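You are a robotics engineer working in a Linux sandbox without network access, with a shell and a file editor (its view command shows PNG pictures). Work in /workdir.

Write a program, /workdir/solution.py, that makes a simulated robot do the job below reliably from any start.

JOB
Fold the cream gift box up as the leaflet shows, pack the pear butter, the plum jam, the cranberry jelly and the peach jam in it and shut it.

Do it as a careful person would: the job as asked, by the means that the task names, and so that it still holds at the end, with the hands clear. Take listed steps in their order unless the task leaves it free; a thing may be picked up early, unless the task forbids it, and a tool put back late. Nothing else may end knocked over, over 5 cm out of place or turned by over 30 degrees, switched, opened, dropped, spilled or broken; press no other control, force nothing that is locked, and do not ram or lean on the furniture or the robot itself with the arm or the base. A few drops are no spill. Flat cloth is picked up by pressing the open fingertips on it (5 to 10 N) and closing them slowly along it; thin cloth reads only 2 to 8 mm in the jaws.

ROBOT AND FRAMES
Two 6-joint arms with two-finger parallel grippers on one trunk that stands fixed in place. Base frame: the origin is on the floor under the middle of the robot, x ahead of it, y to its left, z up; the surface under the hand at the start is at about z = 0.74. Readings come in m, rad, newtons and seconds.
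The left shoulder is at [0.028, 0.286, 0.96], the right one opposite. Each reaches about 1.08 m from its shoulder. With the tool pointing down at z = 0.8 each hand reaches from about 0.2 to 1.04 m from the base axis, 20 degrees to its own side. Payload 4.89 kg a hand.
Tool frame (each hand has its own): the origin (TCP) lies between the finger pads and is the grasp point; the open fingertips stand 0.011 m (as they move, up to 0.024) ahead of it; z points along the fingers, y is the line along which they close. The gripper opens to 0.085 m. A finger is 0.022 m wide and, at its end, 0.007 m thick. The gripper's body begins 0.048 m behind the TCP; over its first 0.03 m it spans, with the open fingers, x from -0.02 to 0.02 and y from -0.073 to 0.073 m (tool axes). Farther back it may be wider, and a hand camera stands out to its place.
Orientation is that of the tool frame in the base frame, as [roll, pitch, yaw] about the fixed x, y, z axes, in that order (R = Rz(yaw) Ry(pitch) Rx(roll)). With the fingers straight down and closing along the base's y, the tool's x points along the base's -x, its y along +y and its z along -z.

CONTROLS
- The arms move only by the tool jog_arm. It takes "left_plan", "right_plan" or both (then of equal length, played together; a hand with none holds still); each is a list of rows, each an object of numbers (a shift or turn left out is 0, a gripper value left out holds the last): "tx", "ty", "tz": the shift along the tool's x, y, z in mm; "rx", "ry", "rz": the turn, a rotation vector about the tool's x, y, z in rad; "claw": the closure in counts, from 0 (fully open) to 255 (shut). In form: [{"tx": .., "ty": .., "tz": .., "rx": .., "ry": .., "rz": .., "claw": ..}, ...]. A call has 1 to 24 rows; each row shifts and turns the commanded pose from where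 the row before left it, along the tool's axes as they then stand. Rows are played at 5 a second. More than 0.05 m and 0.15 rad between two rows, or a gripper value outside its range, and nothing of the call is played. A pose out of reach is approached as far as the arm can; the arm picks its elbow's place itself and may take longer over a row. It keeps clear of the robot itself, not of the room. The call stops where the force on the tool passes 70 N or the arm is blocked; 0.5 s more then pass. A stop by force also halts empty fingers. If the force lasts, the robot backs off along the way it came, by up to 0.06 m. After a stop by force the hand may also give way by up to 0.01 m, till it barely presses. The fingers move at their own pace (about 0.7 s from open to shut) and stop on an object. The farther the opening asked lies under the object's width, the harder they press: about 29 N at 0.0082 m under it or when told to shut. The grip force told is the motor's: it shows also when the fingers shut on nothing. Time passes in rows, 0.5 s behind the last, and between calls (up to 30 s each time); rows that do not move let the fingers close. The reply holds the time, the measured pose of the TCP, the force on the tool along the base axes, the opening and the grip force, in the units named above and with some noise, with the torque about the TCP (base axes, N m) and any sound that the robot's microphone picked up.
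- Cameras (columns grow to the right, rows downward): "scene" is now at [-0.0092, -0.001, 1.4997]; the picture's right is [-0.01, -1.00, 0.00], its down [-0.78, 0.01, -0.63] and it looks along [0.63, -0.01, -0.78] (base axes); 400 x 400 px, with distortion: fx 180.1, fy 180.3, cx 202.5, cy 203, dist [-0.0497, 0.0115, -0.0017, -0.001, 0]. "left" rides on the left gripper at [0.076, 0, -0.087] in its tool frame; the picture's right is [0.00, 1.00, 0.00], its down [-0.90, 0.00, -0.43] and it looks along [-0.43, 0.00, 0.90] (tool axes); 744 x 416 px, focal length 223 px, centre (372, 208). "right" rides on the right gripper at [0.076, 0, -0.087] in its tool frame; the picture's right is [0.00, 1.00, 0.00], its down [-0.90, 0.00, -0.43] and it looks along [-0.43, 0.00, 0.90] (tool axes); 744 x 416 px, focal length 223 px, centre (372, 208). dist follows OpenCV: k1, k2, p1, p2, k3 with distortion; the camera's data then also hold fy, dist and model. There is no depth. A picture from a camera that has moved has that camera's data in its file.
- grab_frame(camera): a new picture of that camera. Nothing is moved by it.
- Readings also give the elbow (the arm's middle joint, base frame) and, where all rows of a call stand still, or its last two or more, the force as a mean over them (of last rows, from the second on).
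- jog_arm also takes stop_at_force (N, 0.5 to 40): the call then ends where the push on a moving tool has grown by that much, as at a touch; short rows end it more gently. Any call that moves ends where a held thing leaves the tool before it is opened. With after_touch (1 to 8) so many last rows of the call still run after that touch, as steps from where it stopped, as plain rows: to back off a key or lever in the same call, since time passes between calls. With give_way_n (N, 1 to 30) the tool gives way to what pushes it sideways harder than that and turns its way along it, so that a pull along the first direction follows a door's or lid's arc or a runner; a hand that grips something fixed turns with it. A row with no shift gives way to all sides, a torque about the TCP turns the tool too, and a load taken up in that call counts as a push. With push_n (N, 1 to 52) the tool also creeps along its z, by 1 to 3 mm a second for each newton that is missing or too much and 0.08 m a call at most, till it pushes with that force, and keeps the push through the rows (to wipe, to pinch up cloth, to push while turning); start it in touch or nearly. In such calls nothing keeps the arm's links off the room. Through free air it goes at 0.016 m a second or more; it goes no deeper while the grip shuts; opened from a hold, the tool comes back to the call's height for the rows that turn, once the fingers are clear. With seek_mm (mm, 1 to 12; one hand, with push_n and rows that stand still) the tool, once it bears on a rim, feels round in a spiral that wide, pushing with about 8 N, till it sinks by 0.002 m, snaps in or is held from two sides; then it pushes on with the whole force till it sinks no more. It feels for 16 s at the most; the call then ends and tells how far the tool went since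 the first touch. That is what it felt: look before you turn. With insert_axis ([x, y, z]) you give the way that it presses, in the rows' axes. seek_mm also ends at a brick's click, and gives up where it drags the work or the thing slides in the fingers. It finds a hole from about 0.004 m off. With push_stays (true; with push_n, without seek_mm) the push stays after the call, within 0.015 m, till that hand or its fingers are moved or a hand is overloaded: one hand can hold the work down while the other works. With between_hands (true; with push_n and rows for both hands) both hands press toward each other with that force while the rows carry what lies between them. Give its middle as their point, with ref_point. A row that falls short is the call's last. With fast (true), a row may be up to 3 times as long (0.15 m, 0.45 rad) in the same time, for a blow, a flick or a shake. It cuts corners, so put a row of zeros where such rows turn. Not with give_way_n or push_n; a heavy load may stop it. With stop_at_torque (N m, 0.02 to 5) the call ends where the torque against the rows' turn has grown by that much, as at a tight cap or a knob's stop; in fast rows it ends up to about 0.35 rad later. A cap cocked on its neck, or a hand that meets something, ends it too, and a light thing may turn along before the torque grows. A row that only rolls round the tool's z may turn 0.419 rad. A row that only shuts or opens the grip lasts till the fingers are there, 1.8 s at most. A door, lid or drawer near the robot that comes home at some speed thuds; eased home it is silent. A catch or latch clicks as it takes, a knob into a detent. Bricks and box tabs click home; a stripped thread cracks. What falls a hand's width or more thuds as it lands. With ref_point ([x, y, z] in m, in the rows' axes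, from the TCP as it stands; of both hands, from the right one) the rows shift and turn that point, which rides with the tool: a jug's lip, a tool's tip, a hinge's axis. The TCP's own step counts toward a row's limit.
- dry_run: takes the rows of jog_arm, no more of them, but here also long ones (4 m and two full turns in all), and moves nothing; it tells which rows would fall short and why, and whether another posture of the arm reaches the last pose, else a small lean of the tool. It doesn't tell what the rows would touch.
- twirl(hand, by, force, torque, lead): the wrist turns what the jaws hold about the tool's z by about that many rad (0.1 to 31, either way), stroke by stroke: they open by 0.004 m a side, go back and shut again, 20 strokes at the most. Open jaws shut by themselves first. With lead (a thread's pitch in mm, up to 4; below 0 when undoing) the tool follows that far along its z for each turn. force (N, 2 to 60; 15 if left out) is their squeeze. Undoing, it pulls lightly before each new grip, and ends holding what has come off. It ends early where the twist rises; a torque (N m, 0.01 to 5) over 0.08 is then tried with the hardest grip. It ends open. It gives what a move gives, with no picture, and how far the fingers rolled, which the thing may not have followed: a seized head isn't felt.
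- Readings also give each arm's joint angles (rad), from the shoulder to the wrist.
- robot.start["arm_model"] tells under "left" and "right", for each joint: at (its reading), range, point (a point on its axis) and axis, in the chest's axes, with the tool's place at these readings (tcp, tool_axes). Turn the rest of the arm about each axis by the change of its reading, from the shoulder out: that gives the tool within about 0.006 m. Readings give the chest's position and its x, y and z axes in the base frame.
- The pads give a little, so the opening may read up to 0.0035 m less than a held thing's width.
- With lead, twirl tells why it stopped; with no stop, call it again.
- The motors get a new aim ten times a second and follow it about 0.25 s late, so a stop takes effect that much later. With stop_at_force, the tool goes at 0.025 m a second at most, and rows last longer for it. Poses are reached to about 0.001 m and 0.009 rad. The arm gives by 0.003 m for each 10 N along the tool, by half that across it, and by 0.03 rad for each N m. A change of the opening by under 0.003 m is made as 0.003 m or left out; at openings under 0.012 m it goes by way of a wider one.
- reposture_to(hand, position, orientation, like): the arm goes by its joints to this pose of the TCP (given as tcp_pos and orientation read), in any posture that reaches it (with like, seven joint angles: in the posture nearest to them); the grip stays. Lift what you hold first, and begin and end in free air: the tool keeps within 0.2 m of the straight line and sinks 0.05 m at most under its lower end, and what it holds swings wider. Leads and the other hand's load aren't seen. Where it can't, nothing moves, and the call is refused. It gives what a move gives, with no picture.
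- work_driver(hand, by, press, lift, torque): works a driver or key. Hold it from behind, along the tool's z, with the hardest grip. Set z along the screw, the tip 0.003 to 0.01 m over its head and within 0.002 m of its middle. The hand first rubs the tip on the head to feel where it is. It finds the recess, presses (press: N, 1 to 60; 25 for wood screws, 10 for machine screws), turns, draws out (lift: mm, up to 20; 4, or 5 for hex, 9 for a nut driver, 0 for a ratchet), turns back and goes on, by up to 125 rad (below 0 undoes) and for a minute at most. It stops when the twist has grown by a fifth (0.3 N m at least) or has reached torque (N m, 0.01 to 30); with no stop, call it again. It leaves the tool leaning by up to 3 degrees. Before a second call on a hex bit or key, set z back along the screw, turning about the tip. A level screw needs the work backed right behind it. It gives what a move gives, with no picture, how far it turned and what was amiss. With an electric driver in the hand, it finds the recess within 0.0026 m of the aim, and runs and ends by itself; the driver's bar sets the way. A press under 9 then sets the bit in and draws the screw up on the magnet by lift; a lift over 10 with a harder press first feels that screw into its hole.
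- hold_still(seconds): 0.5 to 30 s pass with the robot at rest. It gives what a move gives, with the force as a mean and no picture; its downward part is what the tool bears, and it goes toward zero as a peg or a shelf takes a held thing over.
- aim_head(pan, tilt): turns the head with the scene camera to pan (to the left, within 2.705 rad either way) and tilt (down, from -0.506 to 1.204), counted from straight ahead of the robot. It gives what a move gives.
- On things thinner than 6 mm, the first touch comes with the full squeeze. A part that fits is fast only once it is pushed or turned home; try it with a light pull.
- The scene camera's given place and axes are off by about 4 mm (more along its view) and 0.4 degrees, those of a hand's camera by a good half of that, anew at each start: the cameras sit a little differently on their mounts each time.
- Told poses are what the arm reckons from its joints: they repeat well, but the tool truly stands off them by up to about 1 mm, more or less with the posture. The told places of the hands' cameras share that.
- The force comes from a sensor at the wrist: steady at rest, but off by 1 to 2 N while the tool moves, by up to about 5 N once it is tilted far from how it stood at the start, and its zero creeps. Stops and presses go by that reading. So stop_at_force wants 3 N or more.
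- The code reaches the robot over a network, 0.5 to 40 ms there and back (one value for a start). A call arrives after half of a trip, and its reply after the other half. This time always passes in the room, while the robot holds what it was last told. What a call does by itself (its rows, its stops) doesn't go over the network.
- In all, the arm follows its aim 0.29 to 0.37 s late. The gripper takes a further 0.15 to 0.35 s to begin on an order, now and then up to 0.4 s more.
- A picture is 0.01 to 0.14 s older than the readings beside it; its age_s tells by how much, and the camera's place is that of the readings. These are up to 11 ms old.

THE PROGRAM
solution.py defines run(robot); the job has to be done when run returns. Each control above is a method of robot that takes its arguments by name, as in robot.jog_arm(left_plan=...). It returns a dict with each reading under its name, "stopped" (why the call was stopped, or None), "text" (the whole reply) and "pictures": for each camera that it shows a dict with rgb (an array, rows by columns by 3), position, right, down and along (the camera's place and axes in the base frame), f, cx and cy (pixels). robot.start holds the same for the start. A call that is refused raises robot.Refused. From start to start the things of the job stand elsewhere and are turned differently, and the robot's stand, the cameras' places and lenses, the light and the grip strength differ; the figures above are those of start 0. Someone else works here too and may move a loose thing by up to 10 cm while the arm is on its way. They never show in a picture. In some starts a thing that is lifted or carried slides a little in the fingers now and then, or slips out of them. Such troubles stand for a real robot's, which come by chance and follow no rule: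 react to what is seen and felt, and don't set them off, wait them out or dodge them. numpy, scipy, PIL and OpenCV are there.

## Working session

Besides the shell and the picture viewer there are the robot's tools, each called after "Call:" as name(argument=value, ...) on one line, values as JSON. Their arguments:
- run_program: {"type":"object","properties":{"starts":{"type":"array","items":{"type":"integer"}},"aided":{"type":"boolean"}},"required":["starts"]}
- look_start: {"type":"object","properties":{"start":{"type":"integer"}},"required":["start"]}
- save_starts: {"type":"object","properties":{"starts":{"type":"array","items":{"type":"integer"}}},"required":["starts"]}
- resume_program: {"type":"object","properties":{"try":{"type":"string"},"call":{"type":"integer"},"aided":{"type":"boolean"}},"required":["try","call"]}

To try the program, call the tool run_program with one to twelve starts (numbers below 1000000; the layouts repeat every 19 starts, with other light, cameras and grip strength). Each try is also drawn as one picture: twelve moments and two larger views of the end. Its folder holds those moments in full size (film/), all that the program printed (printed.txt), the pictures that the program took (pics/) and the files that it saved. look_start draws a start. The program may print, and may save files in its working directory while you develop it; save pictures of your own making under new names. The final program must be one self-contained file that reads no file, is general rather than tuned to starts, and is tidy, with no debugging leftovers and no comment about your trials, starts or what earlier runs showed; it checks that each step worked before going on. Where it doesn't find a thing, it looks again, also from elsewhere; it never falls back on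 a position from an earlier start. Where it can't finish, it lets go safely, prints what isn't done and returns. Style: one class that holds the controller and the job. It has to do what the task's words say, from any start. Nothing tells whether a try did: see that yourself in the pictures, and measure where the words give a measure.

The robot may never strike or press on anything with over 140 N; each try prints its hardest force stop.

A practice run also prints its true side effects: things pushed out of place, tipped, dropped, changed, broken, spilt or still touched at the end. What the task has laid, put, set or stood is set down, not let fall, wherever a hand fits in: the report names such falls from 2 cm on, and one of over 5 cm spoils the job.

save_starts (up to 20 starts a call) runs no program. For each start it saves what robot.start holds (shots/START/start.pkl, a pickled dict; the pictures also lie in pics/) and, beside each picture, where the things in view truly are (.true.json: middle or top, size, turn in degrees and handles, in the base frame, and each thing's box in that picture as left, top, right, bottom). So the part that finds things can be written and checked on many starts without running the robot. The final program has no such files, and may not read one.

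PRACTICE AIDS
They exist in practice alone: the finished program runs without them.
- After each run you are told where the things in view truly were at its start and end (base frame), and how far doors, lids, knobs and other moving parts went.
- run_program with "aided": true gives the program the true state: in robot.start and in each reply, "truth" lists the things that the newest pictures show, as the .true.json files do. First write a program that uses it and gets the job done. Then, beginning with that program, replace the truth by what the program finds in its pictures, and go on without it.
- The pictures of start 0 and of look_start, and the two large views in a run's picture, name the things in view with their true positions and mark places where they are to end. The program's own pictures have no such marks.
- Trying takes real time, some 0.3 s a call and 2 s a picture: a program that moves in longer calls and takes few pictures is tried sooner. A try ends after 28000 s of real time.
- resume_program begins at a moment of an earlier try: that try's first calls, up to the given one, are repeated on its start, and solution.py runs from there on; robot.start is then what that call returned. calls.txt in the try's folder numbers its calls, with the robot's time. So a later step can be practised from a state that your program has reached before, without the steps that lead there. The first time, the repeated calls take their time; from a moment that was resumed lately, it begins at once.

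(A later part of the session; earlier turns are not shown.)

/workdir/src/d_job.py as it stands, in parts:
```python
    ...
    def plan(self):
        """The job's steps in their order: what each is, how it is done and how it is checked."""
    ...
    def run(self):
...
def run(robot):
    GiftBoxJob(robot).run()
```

```bash
cd /workdir; cat src/c_vision.py; cat src/z_dev.py
```

```text
    # ------------------------------------------------------------------ cameras

    def photograph(self, side):
        return self.prepare(side, self.robot.grab_frame(camera=HAND[side])["pictures"][HAND[side]])

    def prepare(self, side, picture):
        """Adds a colour-balanced image to a picture; NaN marks where the hand's own fingers are."""
        image = picture["rgb"] * self.gain[side].astype(np.float32)
        fingers = (picture["cx"], picture["cy"]) + picture["f"] * np.array(symmetric(HALF_HAND_IN_VIEW))
        cv2.fillPoly(image, [fingers.astype(np.int32)], (np.nan,) * 3)
        return dict(picture, side=side, image=image)

    def camera(self, picture, mount=None):
        """The camera's place and axes, put right by what is known of its mount."""
        mount = self.mount[picture["side"]] if mount is None else mount
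        axes = np.array([picture["right"], picture["down"], picture["along"]], float).T
        eye = 1000 * np.array(picture["position"]) + axes @ mount[:3]
        return eye, axes @ cv2.Rodrigues(np.radians(mount[3:]))[0]

    def project(self, picture, points, mount=None):
        eye, axes = self.camera(picture, mount)
        local = (points - eye) @ axes
        depth = np.maximum(local[..., 2], 1.0)
        x, y = local[..., 0] / depth, local[..., 1] / depth
        if "dist" in picture:
            k1, k2, p1, p2, k3 = picture["dist"]
            r2 = x * x + y * y
            scale = 1 + r2 * (k1 + r2 * (k2 + r2 * k3))
            x, y = (x * scale + 2 * p1 * x * y + p2 * (r2 + 2 * x * x),
                    y * scale + 2 * p2 * x * y + p1 * (r2 + 2 * y * y))
        return np.stack([picture["cx"] - 0.5 + picture["f"] * x,
                         picture["cy"] - 0.5 + picture.get("fy", picture["f"]) * y], axis=-1)

    def seen(self, picture, points):
        """The colours in which a picture shows these points."""
        return sample(picture["image"], self.project(picture, points))

    # ------------------------------------------------------------------ seeing the card

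    def match_blank(self, pictures):
        """Finds the flat blank anywhere on the table by its outline; returns how well it fits."""
        step, half = 6.0, 52
        xs, ys = np.arange(100, 1400, step), np.arange(-800, 800, step)
        layers = []
        for picture in pictures:
            blue = self.seen(picture, plane(xs, ys, 1))[..., 2]
            dark, light = np.nanpercentile(blue, [30, 97])
            layers.append(np.clip((blue - dark) / (light - dark) * 4 - 2, -1, 1))
        light = (np.nansum(layers, axis=0) / np.maximum(np.isfinite(layers).sum(axis=0), 1)).astype(np.float32)
        best = -np.inf
        for yaw in range(-180, 180, 3):
            shape = np.zeros((2 * half + 1,) * 2, np.uint8)
            for corners in CORNERS:
                turned = corners @ about("z", yaw).as_matrix()[:2, :2].T / step + half
                cv2.fillPoly(shape, [np.round(turned[:, ::-1]).astype(np.int32)], 1)
            outside = cv2.dilate(shape, np.ones((7, 7))) - shape
            template = (shape / shape.sum() - outside / outside.sum()).astype(np.float32)
            _, score, _, (column, row) = cv2.minMaxLoc(cv2.matchTemplate(light, template, cv2.TM_CCORR))
            if score > best:
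                best = score
                self.card.update(x=xs[row + half], y=ys[column + half], yaw=float(yaw))
        return best / 2

    def outline(self, picture, state):
        """The rim points at which the card stands out in a picture: numbers, pixels and normals."""
        frames, (eye, _) = panel_frames(state), self.camera(picture)
        points, directions = placed(frames, RIM, RIM_PANEL), placed(frames, RIM_DIRECTION, RIM_PANEL)
        distance = np.linalg.norm(points - eye, axis=1)
        across = 2.5 * unit(np.cross(points - eye, directions))
        behind = [card_distance(frames, eye, unit(points + k * across - eye)) - distance for k in (-1, 1)]
        chosen = np.flatnonzero((np.minimum(*behind) > -9) & (np.maximum(*behind) > 9))
        pixels = self.project(picture, points[chosen])
        along = unit(self.project(picture, points[chosen] + directions[chosen]) - pixels + 1e-9)
        return chosen, pixels, along[:, ::-1] * (1, -1)

    @staticmethod
    def steepness(picture, pixels, normals, reach):
        """How fast the colour changes along each normal, out to so many pixels either way."""
        offsets = np.arange(-reach - 1, reach + 1.1, 0.5)
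        line = pixels[:, None] + offsets[:, None] * normals[:, None]
        along = (normals[:, ::-1] * (1, -1))[:, None]
        colour = sum(sample(picture["image"], line + k * along) for k in (-1.5, 0, 1.5)) / 3
        shade = np.sqrt(colour + 10)
        change = shade[:, 4:] - shade[:, :-4]
        return offsets[2:-2], np.hypot(change.mean(axis=2), 2 * (change[..., 0] - change[..., 1]))

    def edge_marks(self, pictures, state):
        """For each point of the card's outline, from 0 to 1, how clearly the pictures show an edge there."""
        marks = []
        for picture in pictures:
            _, pixels, normals = self.outline(picture, state)
            offsets, steep = self.steepness(picture, pixels, normals, 5)
            steep = steep[np.isfinite(steep).all(axis=1)]
            near = (steep * np.exp(-(offsets / 3) ** 2)).max(axis=1)
            marks.append(np.minimum(near / (steep.max(axis=1) + 0.3), 0.8) / 0.8)
        return np.concatenate(marks)

    def edge_points(self, picture, reach):
        """Pairs points of the card's outline with the nearest clear edge in a picture."""
        chosen, pixels, normals = self.outline(picture, self.card)
        offsets, steep = self.steepness(picture, pixels, normals, reach)
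        steep = cv2.GaussianBlur(steep, (5, 1), 1.0)
        rows = np.arange(len(chosen))
        peak = np.nan_to_num(steep * np.exp(-0.5 * (offsets / reach) ** 2))[:, 1:-1].argmax(axis=1) + 1
        before, top, after = (steep[rows, peak + k] for k in (-1, 0, 1))
        shift = offsets[peak] + np.clip(0.25 * (after - before) / (2 * top - before - after + 1e-6), -0.5, 0.5)
        clear = np.isfinite(steep).all(axis=1) & (top > 0.5)
        return chosen[clear], (pixels + shift[:, None] * normals)[clear], normals[clear]

    def fit_card(self, pictures, creases=(), reaches=(9, 5, 3), calibrate=False):
        """Fits the card's place, these creases and, if asked, the mounts; returns the share borne out."""
        names = ["x", "y", "yaw", *creases]
        for reach in reaches:
            matches = [(picture, *self.edge_points(picture, reach)) for picture in pictures]
            start = np.array([self.card[name] for name in names])

            def unpack(values):
                state = dict(self.card, **dict(zip(names, start + values[:len(names)])))
                mounts = dict(zip(SIDES, values[len(names):].reshape(2, 6))) if calibrate else self.mount
                return state, mounts

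            def misfit(values):
                state, mounts = unpack(values)
                frames = panel_frames(state)
                errors = [0.1 * values[:len(names)]]
                for picture, chosen, pixels, normals in matches:
                    points = placed(frames, RIM[chosen], RIM_PANEL[chosen])
                    offset = self.project(picture, points, mounts[picture["side"]]) - pixels
                    errors.append((offset * normals).sum(axis=1))
                if calibrate:
                    errors += [np.tile(mounts[side] / MOUNT_SPREAD / 2, 8) for side in SIDES]
                return np.concatenate(errors)

            guess = np.concatenate([np.zeros(len(names))] + [self.mount[side] for side in SIDES if calibrate])
            result = least_squares(misfit, guess, loss="cauchy", f_scale=reach / 4, max_nfev=12)
            self.card, self.mount = unpack(result.x)
        marks = self.edge_marks(pictures, self.card)
        return marks.sum() / (len(marks) + 3)

    def scan_crease(self, pictures, crease, low, high):
        """Sets a crease to the angle between these two that the pictures bear out best."""
        def evidence(angle):
            return np.sum(self.edge_marks(pictures, dict(self.card, **{crease: angle})) - 0.75)

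        self.card[crease] = max(np.arange(high, low, -1.0 if crease in ("back", "lid") else -3.0), key=evidence)

    def read_card(self, pictures, creases=()):
        """Measures the card's place, these creases and any that may have given; returns how well that fits."""
        ranges = {wall: (74, 92) for wall in ("back", "front") if self.card[wall] > 60}
        if all(self.card[f"{hand} outer wall"] > 80 for hand in HAND.values()):
            self.card.update(back=90.5, front=89.5)
            ranges = {"lid": (-15, 10)} if self.card["lid"] < 30 else {}
        ranges.update(dict.fromkeys(creases, (-15, 92)))
        for crease, limits in ranges.items():
            self.scan_crease(pictures, crease, *limits)
        return self.fit_card(pictures, list(ranges))

    def lid_angle(self, pictures):
        """The most open angle at which the lid's rim shows all along; the box's own rim fits a shut lid anyway."""
        for angle in range(40, 93):
            marks = []
            for picture in pictures:
                chosen, pixels, normals = self.outline(picture, dict(self.card, lid=angle, tuck=90))
                own = RIM_PANEL[chosen] == list(PANELS).index("lid")
                marks += [*self.steepness(picture, pixels[own], normals[own], 1)[1].max(axis=1)]
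            if np.nanmean(np.minimum(marks, 2)) > 1.9:
                return angle
        return TUCK_ENTERED

    def stray_flaps(self, pictures):
        """The lid's flaps that show outside the walls, where pictures from above should show the table."""
        floor, run = panel_frames(self.card)[0], np.linspace(-1, 1, 15)[None, :, None]
        lines = {f"{HAND[side]} wing": (112 * side, -5, 63) + run * (0, 35, 0) for side in SIDES}
        lines["tuck"] = (0, -70, 63) + run * (70, 0, 0)
        return [flap for flap, line in lines.items() if all(
            np.median(self.woodiness(picture, line @ floor[:3, :3].T + floor[:3, 3])) < 0.12 for picture in pictures)]

    def search_card(self, pictures):
        """Tries places round the card's last one and keeps that where its outline lies on the most edges."""
        shifts = plane(np.arange(-125, 126, 5), np.arange(-125, 126, 5), -TABLE_Z).reshape(-1, 1, 3)
        edges = []
        for picture in pictures:
            shade = cv2.GaussianBlur(np.sqrt(picture["image"] + 10), (5, 5), 1.0)
            rise = np.hypot(*np.gradient(shade, axis=(0, 1))).mean(axis=2)
            edges.append(cv2.GaussianBlur(np.clip(np.nan_to_num(rise) - 0.1, 0, 0.25), (0, 0), 2.0))
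        best, last = -np.inf, dict(self.card)
        for yaw in last["yaw"] + np.arange(-36, 37, 3):
            state, scores = dict(last, yaw=yaw), 0
            for picture, edge in zip(pictures, edges):
                chosen = self.outline(picture, state)[0][::2]
                points = placed(panel_frames(state), RIM[chosen], RIM_PANEL[chosen]) + shifts
                scores += np.nan_to_num(sample(edge, self.project(picture, points))).mean(axis=1)
            if scores.max() > best:
                best, (dx, dy, _) = scores.max(), shifts[scores.argmax(), 0]
                self.card.update(x=last["x"] + dx, y=last["y"] + dy, yaw=yaw)

    def balance(self, pictures):
        """Sets one camera's gains so that the flat blank shows in its known colour."""
        inner = placed(panel_frames(self.card), RIM * (0.6, 0.3, 1, 1), 0 * RIM_PANEL)[None]
        colours = np.vstack([self.seen(picture, inner)[0] for picture in pictures])
        if np.isfinite(colours).any():
            self.gain[pictures[0]["side"]] *= CARD_COLOUR / np.nanmedian(colours, axis=0)

    # ------------------------------------------------------------------ seeing the table and the jars

    def woodiness(self, picture, points):
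        colour = self.seen(picture, points) + 5
        return np.log(colour[..., 0] / colour[..., 1])

    def find_edge(self, pictures):
        """The table's near edge: its x straight ahead and its slant; None if it isn't seen."""
        xs, ys = np.arange(400, 750, 1.0), np.arange(-450, 451, 10.0)
        rises = []
        for picture in pictures:
            wood = cv2.GaussianBlur(self.woodiness(picture, plane(xs, ys, 0)), (1, 5), 1.5)
            rises.append(np.clip(np.nan_to_num(np.roll(wood, -2, axis=0) - np.roll(wood, 2, axis=0)), -0.3, 0.3))
        rise, best = np.mean(rises, axis=0), (0.02, None)
        for slant in np.arange(-12, 12.1, 0.25):
            rows = np.arange(10, len(xs) - 10)[:, None] - np.round(ys * np.tan(np.radians(slant))).astype(int)
            scores = rise[np.clip(rows, 5, len(xs) - 6), np.arange(len(ys))].mean(axis=1)
            if scores.max() > best[0]:
                best = scores.max(), (xs[10 + scores.argmax()], slant)
        return best[1]

    def jar_evidence(self, picture, xs, ys):
        """For a grid of places: how much a jar seems to stand there, and its lid's colour.

        A jar has an even lid with a rim, a darker body under it and two flanks that stand out.
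        """
        step, tops = xs[1] - xs[0], plane(xs, ys, JAR_HEIGHT)
        eye, _ = self.camera(picture)
        toward = np.degrees(np.arctan2(eye[1] - tops[..., 1], eye[0] - tops[..., 0]))
        shades = dict(picture, image=np.log(cv2.GaussianBlur(picture["image"], (3, 3), 0.7) + 12))
        middle = self.seen(shades, tops)

        def ring(radius):
            shifts = [radius / step * heading(angle) for angle in range(0, 360, 24)]
            return np.array([cv2.warpAffine(middle, np.float32([[1, 0, dy], [0, 1, dx]]), middle.shape[1::-1],
                                            borderValue=(np.nan,) * 3) for dx, dy in shifts])

        def body(turn, radius, depth):
            return self.seen(shades, tops + np.dstack([*radius * heading(toward + turn), 0 * toward - depth]))

        inner, outer = JAR_RADIUS - step - 1, JAR_RADIUS + step + 0.5
        inside = ring(inner)
        lid = (inside.mean(axis=0) + middle) / 2
        uneven = np.abs(inside - lid).mean(axis=(0, 3))
        rim = np.minimum(np.abs(inside - ring(outer)).mean(axis=3), 0.3).mean(axis=0)
        darker = np.mean([np.clip((lid - body(turn, JAR_RADIUS + 2, 4)).mean(axis=2), -0.1, 0.4)
                          for turn in (-55, -28, 0, 28, 55)], axis=0)
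        flanks = [np.mean([np.abs(body(turn, inner, depth) - body(turn, outer, depth)) for depth in (10, 20, 30)],
                          axis=(0, 3)) for turn in (-88, 88)]
        return (rim + 0.7 * darker - 1.2 * uneven) * np.minimum(np.minimum(*flanks) / 0.22, 1), np.exp(lid) - 12

    @staticmethod
    def lid_likeness(colour):
        """How much a colour is like that of each jar's lid: brown, purple, red and orange."""
        red, green, blue = np.moveaxis(np.maximum(np.nan_to_num(colour), 1), -1, 0)
        yellowish = green - blue > 0.22 * (red - blue)
        warm = (red > 1.08 * green) & (red > blue) & yellowish
        return np.array([warm * np.clip((130 - red + blue) / 40, 0, 1),
                         (blue > 1.12 * green) & (blue > 0.85 * red),
                         (red > 1.25 * green) & (red > 1.25 * blue) & ~yellowish,
                         warm * np.clip((red - blue - 50) / 50, 0, 1)])

    def jar_maps(self, pictures, xs, ys):
        """For each jar and each place of a grid, how surely the pictures show it standing there.

        Of several pictures the most telling one is left out, so that two must agree. Glare can wash
        a lid out, so its colour does not count where that jar was last seen.
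        """
        places, layers = plane(xs, ys, 0)[..., :2], []
        familiar = [np.linalg.norm(places - self.jars.get(name, np.inf), axis=2) < 12 for name in JARS]
        for picture in pictures:
            score, colour = self.jar_evidence(picture, xs, ys)
            layers.append(score * np.maximum(self.lid_likeness(colour), familiar))
        total = np.nansum(layers, axis=0) - np.nan_to_num(layers).max(axis=0) * (len(pictures) > 1)
        return dict(zip(JARS, total / np.maximum(np.isfinite(layers).sum(axis=0) - 1, 1)))

    def find_jars(self, pictures, names, xs, ys):
        """Finds these jars on a grid of places, the brown one last; returns whether all were seen."""
        places, maps = plane(xs, ys, 0)[..., :2], self.jar_maps(pictures, xs, ys)
        known = {name: place for name, place in self.jars.items() if name not in names}
        for name in reversed(names):
            scores = maps[name] * (places[..., 0] > self.edge[0] + 5)
            for place in known.values():
                scores = scores * (np.linalg.norm(places - place, axis=2) > 33)
            if scores.max() < 0.1:
                return False
            known[name] = places.reshape(-1, 2)[scores.argmax()]
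        self.jars = known
        return True

    def find_jars_on_table(self, pictures, names):
        return self.find_jars(pictures, names, np.arange(self.edge[0] - 20, 1080, 3.0), np.arange(-660, 660, 3.0))

    def find_jar_in_box(self, pictures, name):
        """Looks in the box for a patch of a lid's size in this jar's colour; returns whether it is there."""
        inside = plane(np.arange(-88, 89, 2.0), np.arange(-52, 53, 2.0), JAR_HEIGHT - TABLE_Z)
        floor = panel_frames(self.card)[0]
        points, shares = inside @ floor[:3, :3].T + floor[:3, 3], []
        for picture in pictures:
            colour = np.nan_to_num(self.seen(picture, points))
            like = self.lid_likeness(colour)[list(JARS).index(name)] * (colour.max(axis=2) > 1.2 * colour[..., 1])
            shares.append(cv2.GaussianBlur(like, (0, 0), 4.5, borderType=cv2.BORDER_CONSTANT))
        share = np.mean(shares, axis=0)
        for other in self.packed:
            share *= np.linalg.norm(points[..., :2] - self.jars[other], axis=2) > 33
        if share.max() > 0.45:
            self.jars[name] = points.reshape(-1, 3)[share.argmax(), :2]
        return share.max() > 0.45

    def centre_jar(self, picture, name):
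        """Finds a jar in a close picture, near where it was, and fits its outline; returns whether it is there."""
        if not self.find_jars([picture], [name], *(np.arange(-150, 150, 2.5) + at for at in self.jars[name])):
            return False
        places = plane(*(np.arange(-18, 18.1) + at for at in self.jars[name]), 0).reshape(-1, 1, 3)
        toward = np.degrees(np.arctan2(*(self.camera(picture)[0][:2] - self.jars[name])[::-1]))
        turns, heights, up = JAR_OUTLINE.T
        offsets = np.column_stack([*JAR_RADIUS * heading(toward + turns), heights])
        directions = np.column_stack([*(1 - up) * heading(toward + turns + 90), up])
        middle = places.mean(axis=0) + offsets
        normals = unit(self.project(picture, middle + directions) - self.project(picture, middle))[:, ::-1] * (1, -1)
        shades = cv2.GaussianBlur(np.sqrt(picture["image"] + 10), (5, 5), 0.8)
        pixels = self.project(picture, places + offsets)
        change = np.linalg.norm(sample(shades, pixels + normals) - sample(shades, pixels - normals), axis=2)
        self.jars[name] = places[np.tanh(np.nan_to_num(change) / 1.5).sum(axis=1).argmax(), 0, :2]
        return True


# ======================================================================= DEV ONLY
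import pickle, time, warnings, os
np.set_printoptions(precision=1, suppress=True, linewidth=220)
NAMES = {'front wall': 'front', 'back wall': 'back', 'tuck flap': 'tuck', 'left lid wing': 'left wing', 'right lid wing': 'right wing'}
def abbr(n): return {'front': 'F', 'back': 'B', 'lid': 'L', 'tuck': 'T'}.get(n) or ''.join(w[0] for w in n.split())
LOG = open('dev.txt', 'w')
def say(*a): print(*a, file=LOG, flush=True)
class Spy:
    def __init__(s, robot):
        s.r = robot; s.start = robot.start; s.Refused = robot.Refused; s.T = {}; s.n = OPT.get('n', 0); s.t = 0; s.eat(robot.start); s.n -= 1
    def eat(s, r):
        s.n += 1; s.t = r.get('t', s.t)
        t = r.get('truth', [])
        for x in (t['things'] if isinstance(t, dict) else t):
            n = x['name'].replace('cream gift box ', ''); s.T[NAMES.get(n, n)] = x
        for l in r.get('text', '').split('\n'):
            if l.startswith(('heard',)) or 'reach' in l: say(f'  [{s.n}]', l[:150])
        if r.get('stopped') and 'as was asked' not in r['stopped']: say(f'  [{s.n}] STOP', r['stopped'][:80])
        return r
    def __getattr__(s, k):
        f = getattr(s.r, k); return lambda **kw: s.eat(f(**kw))
class Dev(GiftBoxJob):
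    last = {}
    def true(s):
        T = s.robot.T; b = T.get('cream gift box')
        if not b: return None
        st = dict(s.card, x=b['centre'][0] * 1000, y=b['centre'][1] * 1000, yaw=b['yaw'])
        st.update({n: T[n]['now'] for n in PANELS if n in T and 'now' in T[n]}); return st
    def log(s, tag):
        t = s.true(); o = f'[{s.robot.n}] {s.robot.t:.0f}s {tag}'
        if t:
            ch = {n: round(t[n]) for n in PANELS if n != 'floor'}
            o += ' | ' + ' '.join(f'{abbr(n)}={v}' for n, v in ch.items() if abs(v - s.last.get(n, 0)) > 1.5); s.last = {n: v if abs(v - s.last.get(n, 0)) > 1.5 else s.last.get(n, 0) for n, v in ch.items()}
            o += f" | box {s.in_box((t['x'], t['y']))} {t['yaw'] - s.card['yaw']:.1f}"
            if s.robot.T['cream gift box'].get('tilt'): o += f" tilt {s.robot.T['cream gift box']['tilt']}"
        say(o)
    def move(s, paths, **kw):
        try: return super().move(paths, **kw)
        finally:
            s.log('    ' + ' '.join(f"{HAND[k][0]}{np.r_[s.in_box(tip(s.measured(k)[0], s.measured(k)[1], None, -24)[0]), tip(s.measured(k)[0], s.measured(k)[1], None, -24)[0][2] - TABLE_Z]} F{s.force(k)} g{s.gap(k):.1f} e{np.linalg.norm(s.measured(k)[0] - s.aim[k][0]):.1f}/{1000 * (s.measured(k)[1] * s.aim[k][1].inv()).magnitude():.0f}" for k in paths))
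    def correct_aims(s, sides):
        old = dict(s.aim); super().correct_aims(sides)
        for k in sides:
            d = s.aim[k][0] - old[k][0]; a = (s.aim[k][1] * old[k][1].inv()).magnitude()
            if np.abs(d).max() > 0 or a > 1e-6: say(f'  [{s.robot.n}] RESYNC {HAND[k]} {d} {a:.3f}')
    def dump(s, tag, **kw):
        if not OPT.get('dump', 1): return
        kw['pictures'] = [{k: v for k, v in p.items() if k != 'image'} for p in kw.get('pictures', [])]
        pickle.dump(dict(kw, true=s.true(), T=s.robot.T, mount=s.mount, gain=s.gain, edge=s.edge, jars=dict(s.jars), packed=list(s.packed), clicks=s.clicks), open(f'{s.robot.n:03d}_{tag}.pkl', 'wb'))
    def read_card(s, pictures, creases=()):
        before = dict(s.card); r = super().read_card(pictures, creases); t = s.true()
        s.dump('look', pictures=pictures, before=before, expected=creases, after=dict(s.card))
        s.log(f"LOOK {r:.2f} at {s.card['x']:.0f} {s.card['y']:.0f} {s.card['yaw']:.1f} moved {np.hypot(s.card['x'] - before['x'], s.card['y'] - before['y']):.1f} " + ' '.join(f'{abbr(n)}={s.card[n]:.0f}' + (f'({t[n]:.0f})' if t else '') for n in dict.fromkeys([*creases, 'back', 'front'])))
        return r
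    def lid_angle(s, pictures):
        r = super().lid_angle(pictures); say(f'  [{s.robot.n}] LID {r} strays {s.stray_flaps(pictures[:2])}'); return r
    def jerr(s, n):
        t = s.robot.T.get(n); return f"{n[:4]} {s.jars[n].round()}" + (f" e{s.jars[n] - np.array(t['centre'][:2]) * 1000}" + (f" TILT{t['tilt']}" if t.get('tilt') else '') if t else '')
    def find_jars(s, pictures, names, xs, ys):
        before = dict(s.jars); r = super().find_jars(pictures, names, xs, ys)
        if xs[1] - xs[0] > 1.5 or not r: s.dump('jars', pictures=pictures, after=dict(s.card), before=before, names=names, xs=xs, ys=ys)
        if xs[1] - xs[0] != 2.5 or not r: s.log(f'JARS {r} ' + ' '.join(s.jerr(n) for n in names if n in s.jars) + f' score {[round(float(m.max()), 2) for n, m in s.jar_maps(pictures, xs, ys).items() if n in names] if len(xs) < 100 else ""}')
        return r
    def find_jar_in_box(s, pictures, name):
        r = super().find_jar_in_box(pictures, name); s.log(f'INBOX {r} {s.jerr(name)} uv {s.in_box(s.jars[name])}'); return r
    def match_blank(s, pictures):
        r = super().match_blank(pictures); say(f"  [{s.robot.n}] match {r:.2f} {s.card['x']:.0f} {s.card['y']:.0f} {s.card['yaw']:.0f} edge {s.edge}"); return r
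    def attempt(s, action):
        f = getattr(action, 'func', action); tag = f"{f.__name__} {getattr(action, 'args', '')}"; n = s.robot.n
        if f.__name__ != 'folded' and '_is_' not in f.__name__: pickle.dump({k: v for k, v in vars(s).items() if k not in ('robot', 'reading', 'aim', 'plan')}, open(f'state_{n:03d}.pkl', 'wb'))
        def logged():
            try: return action()
            except Exception as e: say(f'[{s.robot.n}] TROUBLE {e!r}'); raise
        r = super().attempt(logged); s.log(f'STEP from {n}: {tag} -> {r}')
        if r is not None and not r and 'work_place' not in tag and 'blank_is' not in tag: print(f'[{s.robot.n}] check failed: {tag}')
        return r
def run(robot):
    job = Dev(Spy(robot))
    if 'state' in OPT:
        vars(job).update(pickle.loads(OPT['state'])); steps = list(job.plan()); k = [s[0] for s in steps].index(OPT['step'])
        job.plan = lambda: steps[k:k + OPT.get('count', 99)]
    if 'main' in OPT: OPT['main'](job)
    else: job.run()
```

```bash
cd /workdir/runs/052_start309; ls pics | grep -v json | tr '\n' ' '; echo; sed -n 95,200p calls.txt | cut -c1-150
```

```text
000_left.png 000_right.png 000_scene.png 002_left.png 003_right.png 006_left.png 007_right.png 011_left.png 026_right.png 036_left.png 037_right.png 039_left.png 040_right.png 044_right.png 058_left.png 059_right.png 061_left.png 062_right.png 083_left.png 084_right.png 102_left.png 103_right.png 139_left.png 140_right.png 143_left.png 144_right.png 165_left.png 166_right.png 170_left.png 171_right.png 193_left.png 194_right.png 198_left.png 199_right.png 217_left.png 218_right.png 222_left.png 223_right.png 246_left.png 247_right.png 264_left.png 265_right.png 268_left.png 269_right.png 288_left.png 289_right.png 292_left.png 293_right.png 311_left.png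 312_right.png 
95 150.7 s jog_arm
96 151.8 s jog_arm
97 152.8 s jog_arm
98 157.9 s jog_arm
99 159.5 s jog_arm
100 160.8 s jog_arm
101 162.2 s jog_arm
102 163.5 s jog_arm
103 164.7 s jog_arm
104 166.0 s jog_arm
105 167.0 s jog_arm
106 172.2 s jog_arm
107 175.3 s jog_arm
108 205.8 s hold_still
109 211.5 s jog_arm
110 212.8 s jog_arm
111 214.8 s jog_arm
112 219.1 s jog_arm
113 219.1 s grab_frame
114 219.2 s grab_frame
115 224.1 s jog_arm
116 226.3 s jog_arm
117 226.3 s grab_frame
118 226.4 s grab_frame
119 236.9 s jog_arm
120 239.6 s jog_arm
121 240.6 s jog_arm
122 242.1 s jog_arm
123 243.3 s jog_arm
124 244.6 s jog_arm
125 245.6 s jog_arm
126 246.7 s jog_arm
127 249.5 s jog_arm
128 255.0 s jog_arm
129 256.4 s jog_arm
130 258.5 s jog_arm
131 289.0 s hold_still
132 291.0 s jog_arm
133 292.5 s jog_arm
134 294.9 s jog_arm
135 298.4 s jog_arm
136 298.4 s grab_frame
137 298.4 s grab_frame
138 302.6 s jog_arm
139 304.9 s jog_arm
140 304.9 s grab_frame
141 304.9 s grab_frame
142 312.8 s jog_arm
143 315.0 s jog_arm
144 316.1 s jog_arm
145 317.5 s jog_arm
146 318.8 s jog_arm
147 320.0 s jog_arm
148 321.3 s jog_arm
149 322.3 s jog_arm
150 325.4 s jog_arm
151 330.8 s jog_arm
152 333.1 s jog_arm
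153 335.9 s jog_arm
154 338.1 s jog_arm
155 343.6 s jog_arm
156 345.8 s jog_arm
157 348.1 s jog_arm
158 349.5 s jog_arm
159 351.6 s jog_arm
160 355.0 s jog_arm
161 355.1 s grab_frame
162 355.1 s grab_frame
163 359.9 s jog_arm
164 362.1 s jog_arm
165 362.1 s grab_frame
166 362.1 s grab_frame
167 372.6 s jog_arm
168 374.7 s jog_arm
169 375.8 s jog_arm
170 377.2 s jog_arm
171 378.4 s jog_arm
172 379.5 s jog_arm
173 380.6 s jog_arm
174 381.6 s jog_arm
175 383.1 s jog_arm
176 384.3 s jog_arm
177 385.4 s jog_arm
178 386.4 s jog_arm
179 391.9 s jog_arm
180 393.5 s jog_arm
181 395.1 s jog_arm
182 398.6 s jog_arm
183 398.6 s grab_frame
184 398.6 s grab_frame
185 402.5 s jog_arm
186 404.7 s jog_arm
187 404.7 s grab_frame
188 404.8 s grab_frame
189 411.0 s jog_arm
190 413.3 s jog_arm
191 414.3 s jog_arm
192 415.8 s jog_arm
193 417.0 s jog_arm
194 418.3 s jog_arm
195 419.5 s jog_arm
196 420.6 s jog_arm
197 421.6 s jog_arm
198 424.7 s jog_arm
199 430.1 s jog_arm
200 432.4 s jog_arm
```

```bash
cd /workdir/runs/052_start309; python3 -c "
from PIL import Image
names=['083','102','139','143']
ims=[]
W=Image.new('RGB',(1488,416*4))
for i,n in enumerate(names):
    W.paste(Image.open(f'pics/{n}_left.png'),(0,416*i)); W.paste(Image.open(f'pics/{int(n)+1:03d}_right.png'),(744,416*i))
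W.save('/tmp/a.png')
"; grep -n grab_frame calls.txt | cut -d: -f2 | tr '\n' ';'
```

```text
2 2.0 s grab_frame;3 2.0 s grab_frame;5 5.5 s grab_frame;6 5.5 s grab_frame;9 12.2 s grab_frame;21 33.2 s grab_frame;29 43.6 s grab_frame;30 43.6 s grab_frame;32 47.1 s grab_frame;33 47.1 s grab_frame;36 53.7 s grab_frame;47 72.7 s grab_frame;48 72.7 s grab_frame;50 76.2 s grab_frame;51 76.2 s grab_frame;67 106.1 s grab_frame;68 106.1 s grab_frame;83 131.5 s grab_frame;84 131.5 s grab_frame;113 219.1 s grab_frame;114 219.2 s grab_frame;117 226.3 s grab_frame;118 226.4 s grab_frame;136 298.4 s grab_frame;137 298.4 s grab_frame;140 304.9 s grab_frame;141 304.9 s grab_frame;161 355.1 s grab_frame;162 355.1 s grab_frame;165 362.1 s grab_frame;166 362.1 s grab_frame;183 398.6 s grab_frame;184 398.6 s grab_frame;187 404.7 s grab_frame;188 404.8 s grab_frame;209 454.2 s grab_frame;210 454.2 s grab_frame;226 489.3 s grab_frame;227 489.4 s grab_frame;230 496.4 s grab_frame;231 496.4 s grab_frame;248 538.3 s grab_frame;249 538.3 s grab_frame;252 545.4 s grab_frame;253 545.4 s grab_frame;270 587.1 s grab_frame;271 587.1 s grab_frame;
```

View /tmp/a.png

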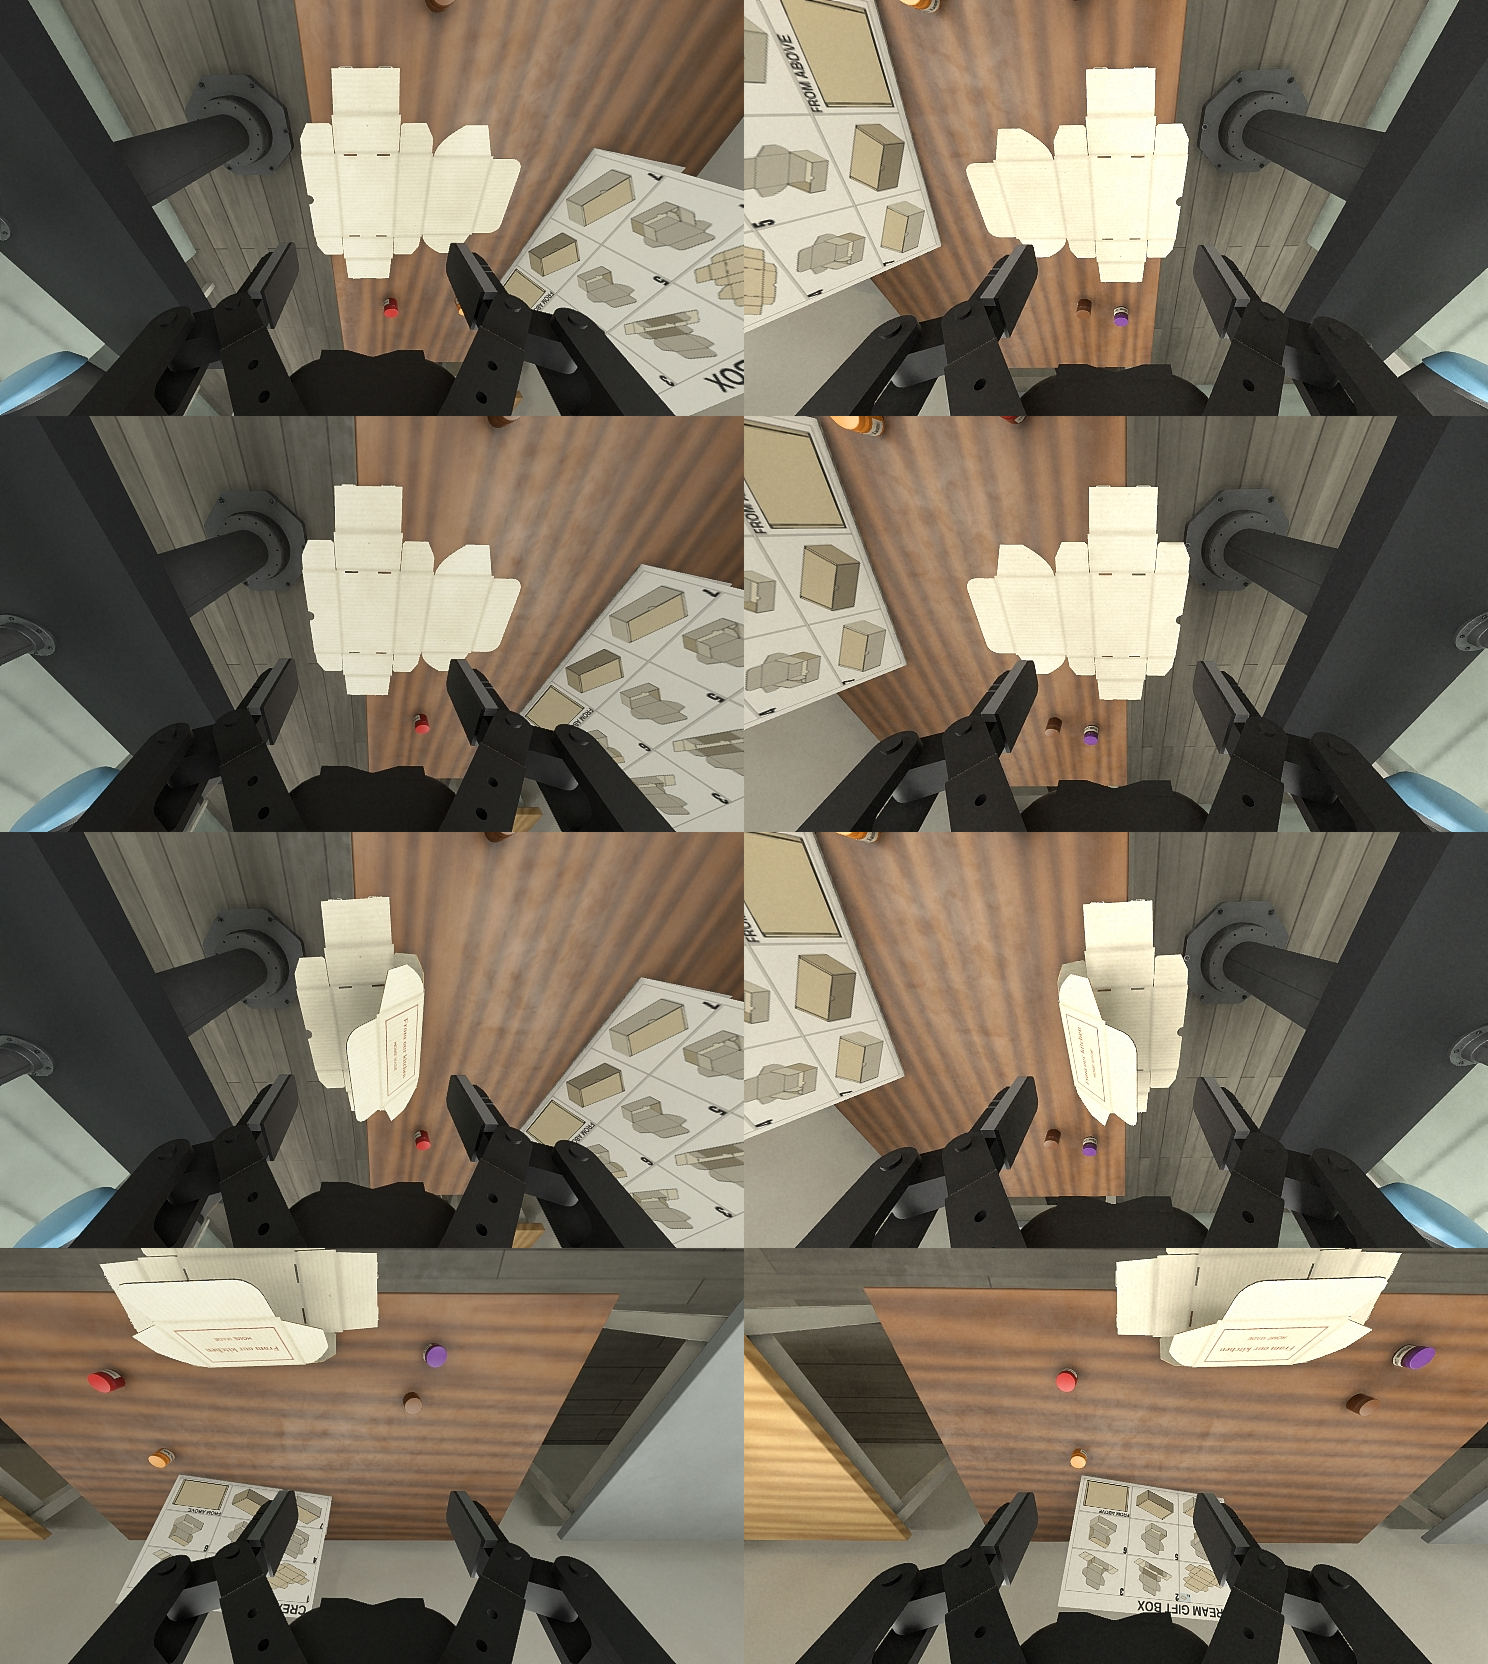

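```bash
cd /workdir; cat build.sh resume.sh res2.sh brief.sh; ls exp2 | head -40
```

```text
#!/bin/bash
# ./build.sh            -> final program;  ./build.sh 'dict(cheat=1)' [extra.py] -> with dev logging
cd /workdir; cat src/a_head.py src/a_poses.py src/b_motion.py src/c_vision.py src/d_job.py > solution.py
if [ -n "$1" ]; then cat src/z_dev.py $2 >> solution.py; echo "OPT = $1" >> solution.py; fi
python -m py_compile solution.py && wc -l solution.py
#!/bin/bash
# ./resume.sh RUN CALL 'step name' [count] [extra.py]  -> dev build that resumes at a step's start
cd /workdir; S=$(python -c "import pickle;print(repr(open('runs/$1/state_%03d.pkl'%$2,'rb').read()))")
./build.sh "dict(n=$2,step=\"$3\",count=${4:-99},state=$S)" $5
#!/bin/bash
# ./res2.sh RUN STATECALL CALL extra.py  -> dev build that runs main(j) from any call, with the state of an earlier step
cd /workdir; S=$(python -c "import pickle;print(repr(open('runs/$1/state_%03d.pkl'%$2,'rb').read()))")
./build.sh "dict(n=$3,step='shut the lid',main=main,state=$S)" $4
#!/bin/bash
# short log of a run folder
grep -vE "^\[[0-9]+\] [0-9]+s     |match|STEP.*-> None|STEP.*-> True" /workdir/runs/$1/dev.txt | cut -c1-${2:-150}
ajar.py
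p27.py
reshut.py
slip.py
tuckout.py
```

```bash
cd /workdir
cat > exp2/first3.py <<'E'
def main(j):
    steps = list(j.plan()); j.plan = lambda: steps[:3]; j.run()
E
./build.sh 'dict(main=main)' exp2/first3.py
```

```text
1421 solution.py
```

Call:
run_program(starts=[309], aided=true)

```text
start 309: the program ran to its end; ended at 199 s after 98 calls; force stops 0; side effects: none; picture: runs/053_start309/film.png
truly, at the start (base frame, m): cream gift box middle [0.657, 0.034, 0.741], turned -78.0 degrees; pear butter middle [0.562, 0.263, 0.758], turned 137.0 degrees; cream gift box inside top [0.661, 0.035, 0.742], turned -78.0 degrees; plum jam middle [0.617, 0.338, 0.758], turned 9.0 degrees; cranberry jelly middle [0.667, -0.317, 0.758], turned -90.0 degrees; peach jam middle [0.842, -0.255, 0.758], turned -174.0 degrees; cream gift box right inner wall middle [0.698, -0.154, 0.741], turned to 0.0 degrees (shut 90.0, open 0.0); cream gift box right wall top middle [0.691, -0.122, 0.741], turned to 0.0 degrees (shut 90.0, open 0.0); cream gift box right front ear middle [0.599, -0.1, 0.741], turned to -0.0 degrees (shut 90.0, open 0.0); cream gift box right outer wall middle [0.684, -0.09, 0.741], turned to -0.0 degrees (shut 90.0, open 0.0); cream gift box right back ear middle [0.766, -0.063, 0.741], turned to 0.0 degrees (shut 90.0, open 0.0); cream gift box left front ear middle [0.548, 0.131, 0.741], turned to -0.0 degrees (shut 90.0, open 0.0); cream gift box left inner wall middle [0.615, 0.223, 0.741], turned to 0.0 degrees (shut 90.0, open 0.0); cream gift box left wall top middle [0.622, 0.191, 0.741], turned to 0.0 degrees (shut 90.0, open 0.0); cream gift box left outer wall middle [0.63, 0.158, 0.741], turned to -0.0 degrees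 (shut 90.0, open 0.0); cream gift box front wall middle [0.572, 0.016, 0.741], turned to 0.0 degrees (shut 90.0, open 0.0)
truly, at the end (base frame, m): cream gift box middle [0.528, 0.003, 0.741], turned -91.0 degrees; pear butter middle [0.713, 0.306, 0.758], turned 137.0 degrees; cream gift box inside top [0.532, 0.003, 0.742], turned -91.0 degrees; plum jam middle [0.617, 0.338, 0.758], turned 9.0 degrees; cranberry jelly middle [0.667, -0.317, 0.758], turned -90.0 degrees; peach jam middle [0.845, -0.31, 0.758], turned -174.0 degrees; cream gift box right lid wing middle [0.581, -0.109, 0.859], turned to 0.0 degrees (shut 90.0, open 0.0); cream gift box left lid wing middle [0.585, 0.113, 0.859], turned to 0.1 degrees (shut 90.0, open 0.0); cream gift box right inner wall middle [0.525, -0.19, 0.741], turned to -0.0 degrees (shut 90.0, open 0.0); cream gift box left inner wall middle [0.531, 0.196, 0.741], turned to 0.6 degrees (shut 90.0, open 0.0); cream gift box right wall top middle [0.526, -0.157, 0.741], turned to 0.7 degrees (shut 90.0, open 0.0); cream gift box left wall top middle [0.531, 0.163, 0.741], turned to -0.6 degrees (shut 90.0, open 0.0); cream gift box right outer wall middle [0.526, -0.124, 0.741], turned to 0.0 degrees (shut 90.0, open 0.0); cream gift box left outer wall middle [0.53, 0.13, 0.741], turned to 0.0 degrees (shut 90.0, open 0.0); cream gift box left front ear middle [0.445, 0.123, 0.741], turned to 0.0 degrees (shut 90.0, open 0.0); cream gift box right back ear middle [0.587, -0.116, 0.77], turned to -11.5 degrees (shut 90.0, open 0.0)
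truly, parts that move: cream gift box right inner wall turns from 90 (shut) to 0 (open) degrees: 0 at the start, 0 to 0 on the way, -0 at the end; cream gift box right wall top turns from 90 (shut) to 0 (open) degrees: 0 at the start, 0 to 0.9 on the way, 0.7 at the end; cream gift box right front ear turns from 90 (shut) to 0 (open) degrees: -0 at the start, -0 to -0 on the way, 0 at the end; cream gift box right outer wall turns from 90 (shut) to 0 (open) degrees: -0 at the start, -0.1 to -0 on the way, 0 at the end; cream gift box right back ear turns from 90 (shut) to 0 (open) degrees: 0 at the start, -24.6 to 0 on the way, -11.5 at the end; cream gift box left front ear turns from 90 (shut) to 0 (open) degrees: -0 at the start, -0 to -0 on the way, 0 at the end; cream gift box left inner wall turns from 90 (shut) to 0 (open) degrees: 0 at the start, 0 to 0.9 on the way, 0.6 at the end; cream gift box left wall top turns from 90 (shut) to 0 (open) degrees: 0 at the start, -0.9 to 0.9 on the way, -0.6 at the end
The box is folded, packed and shut.
```

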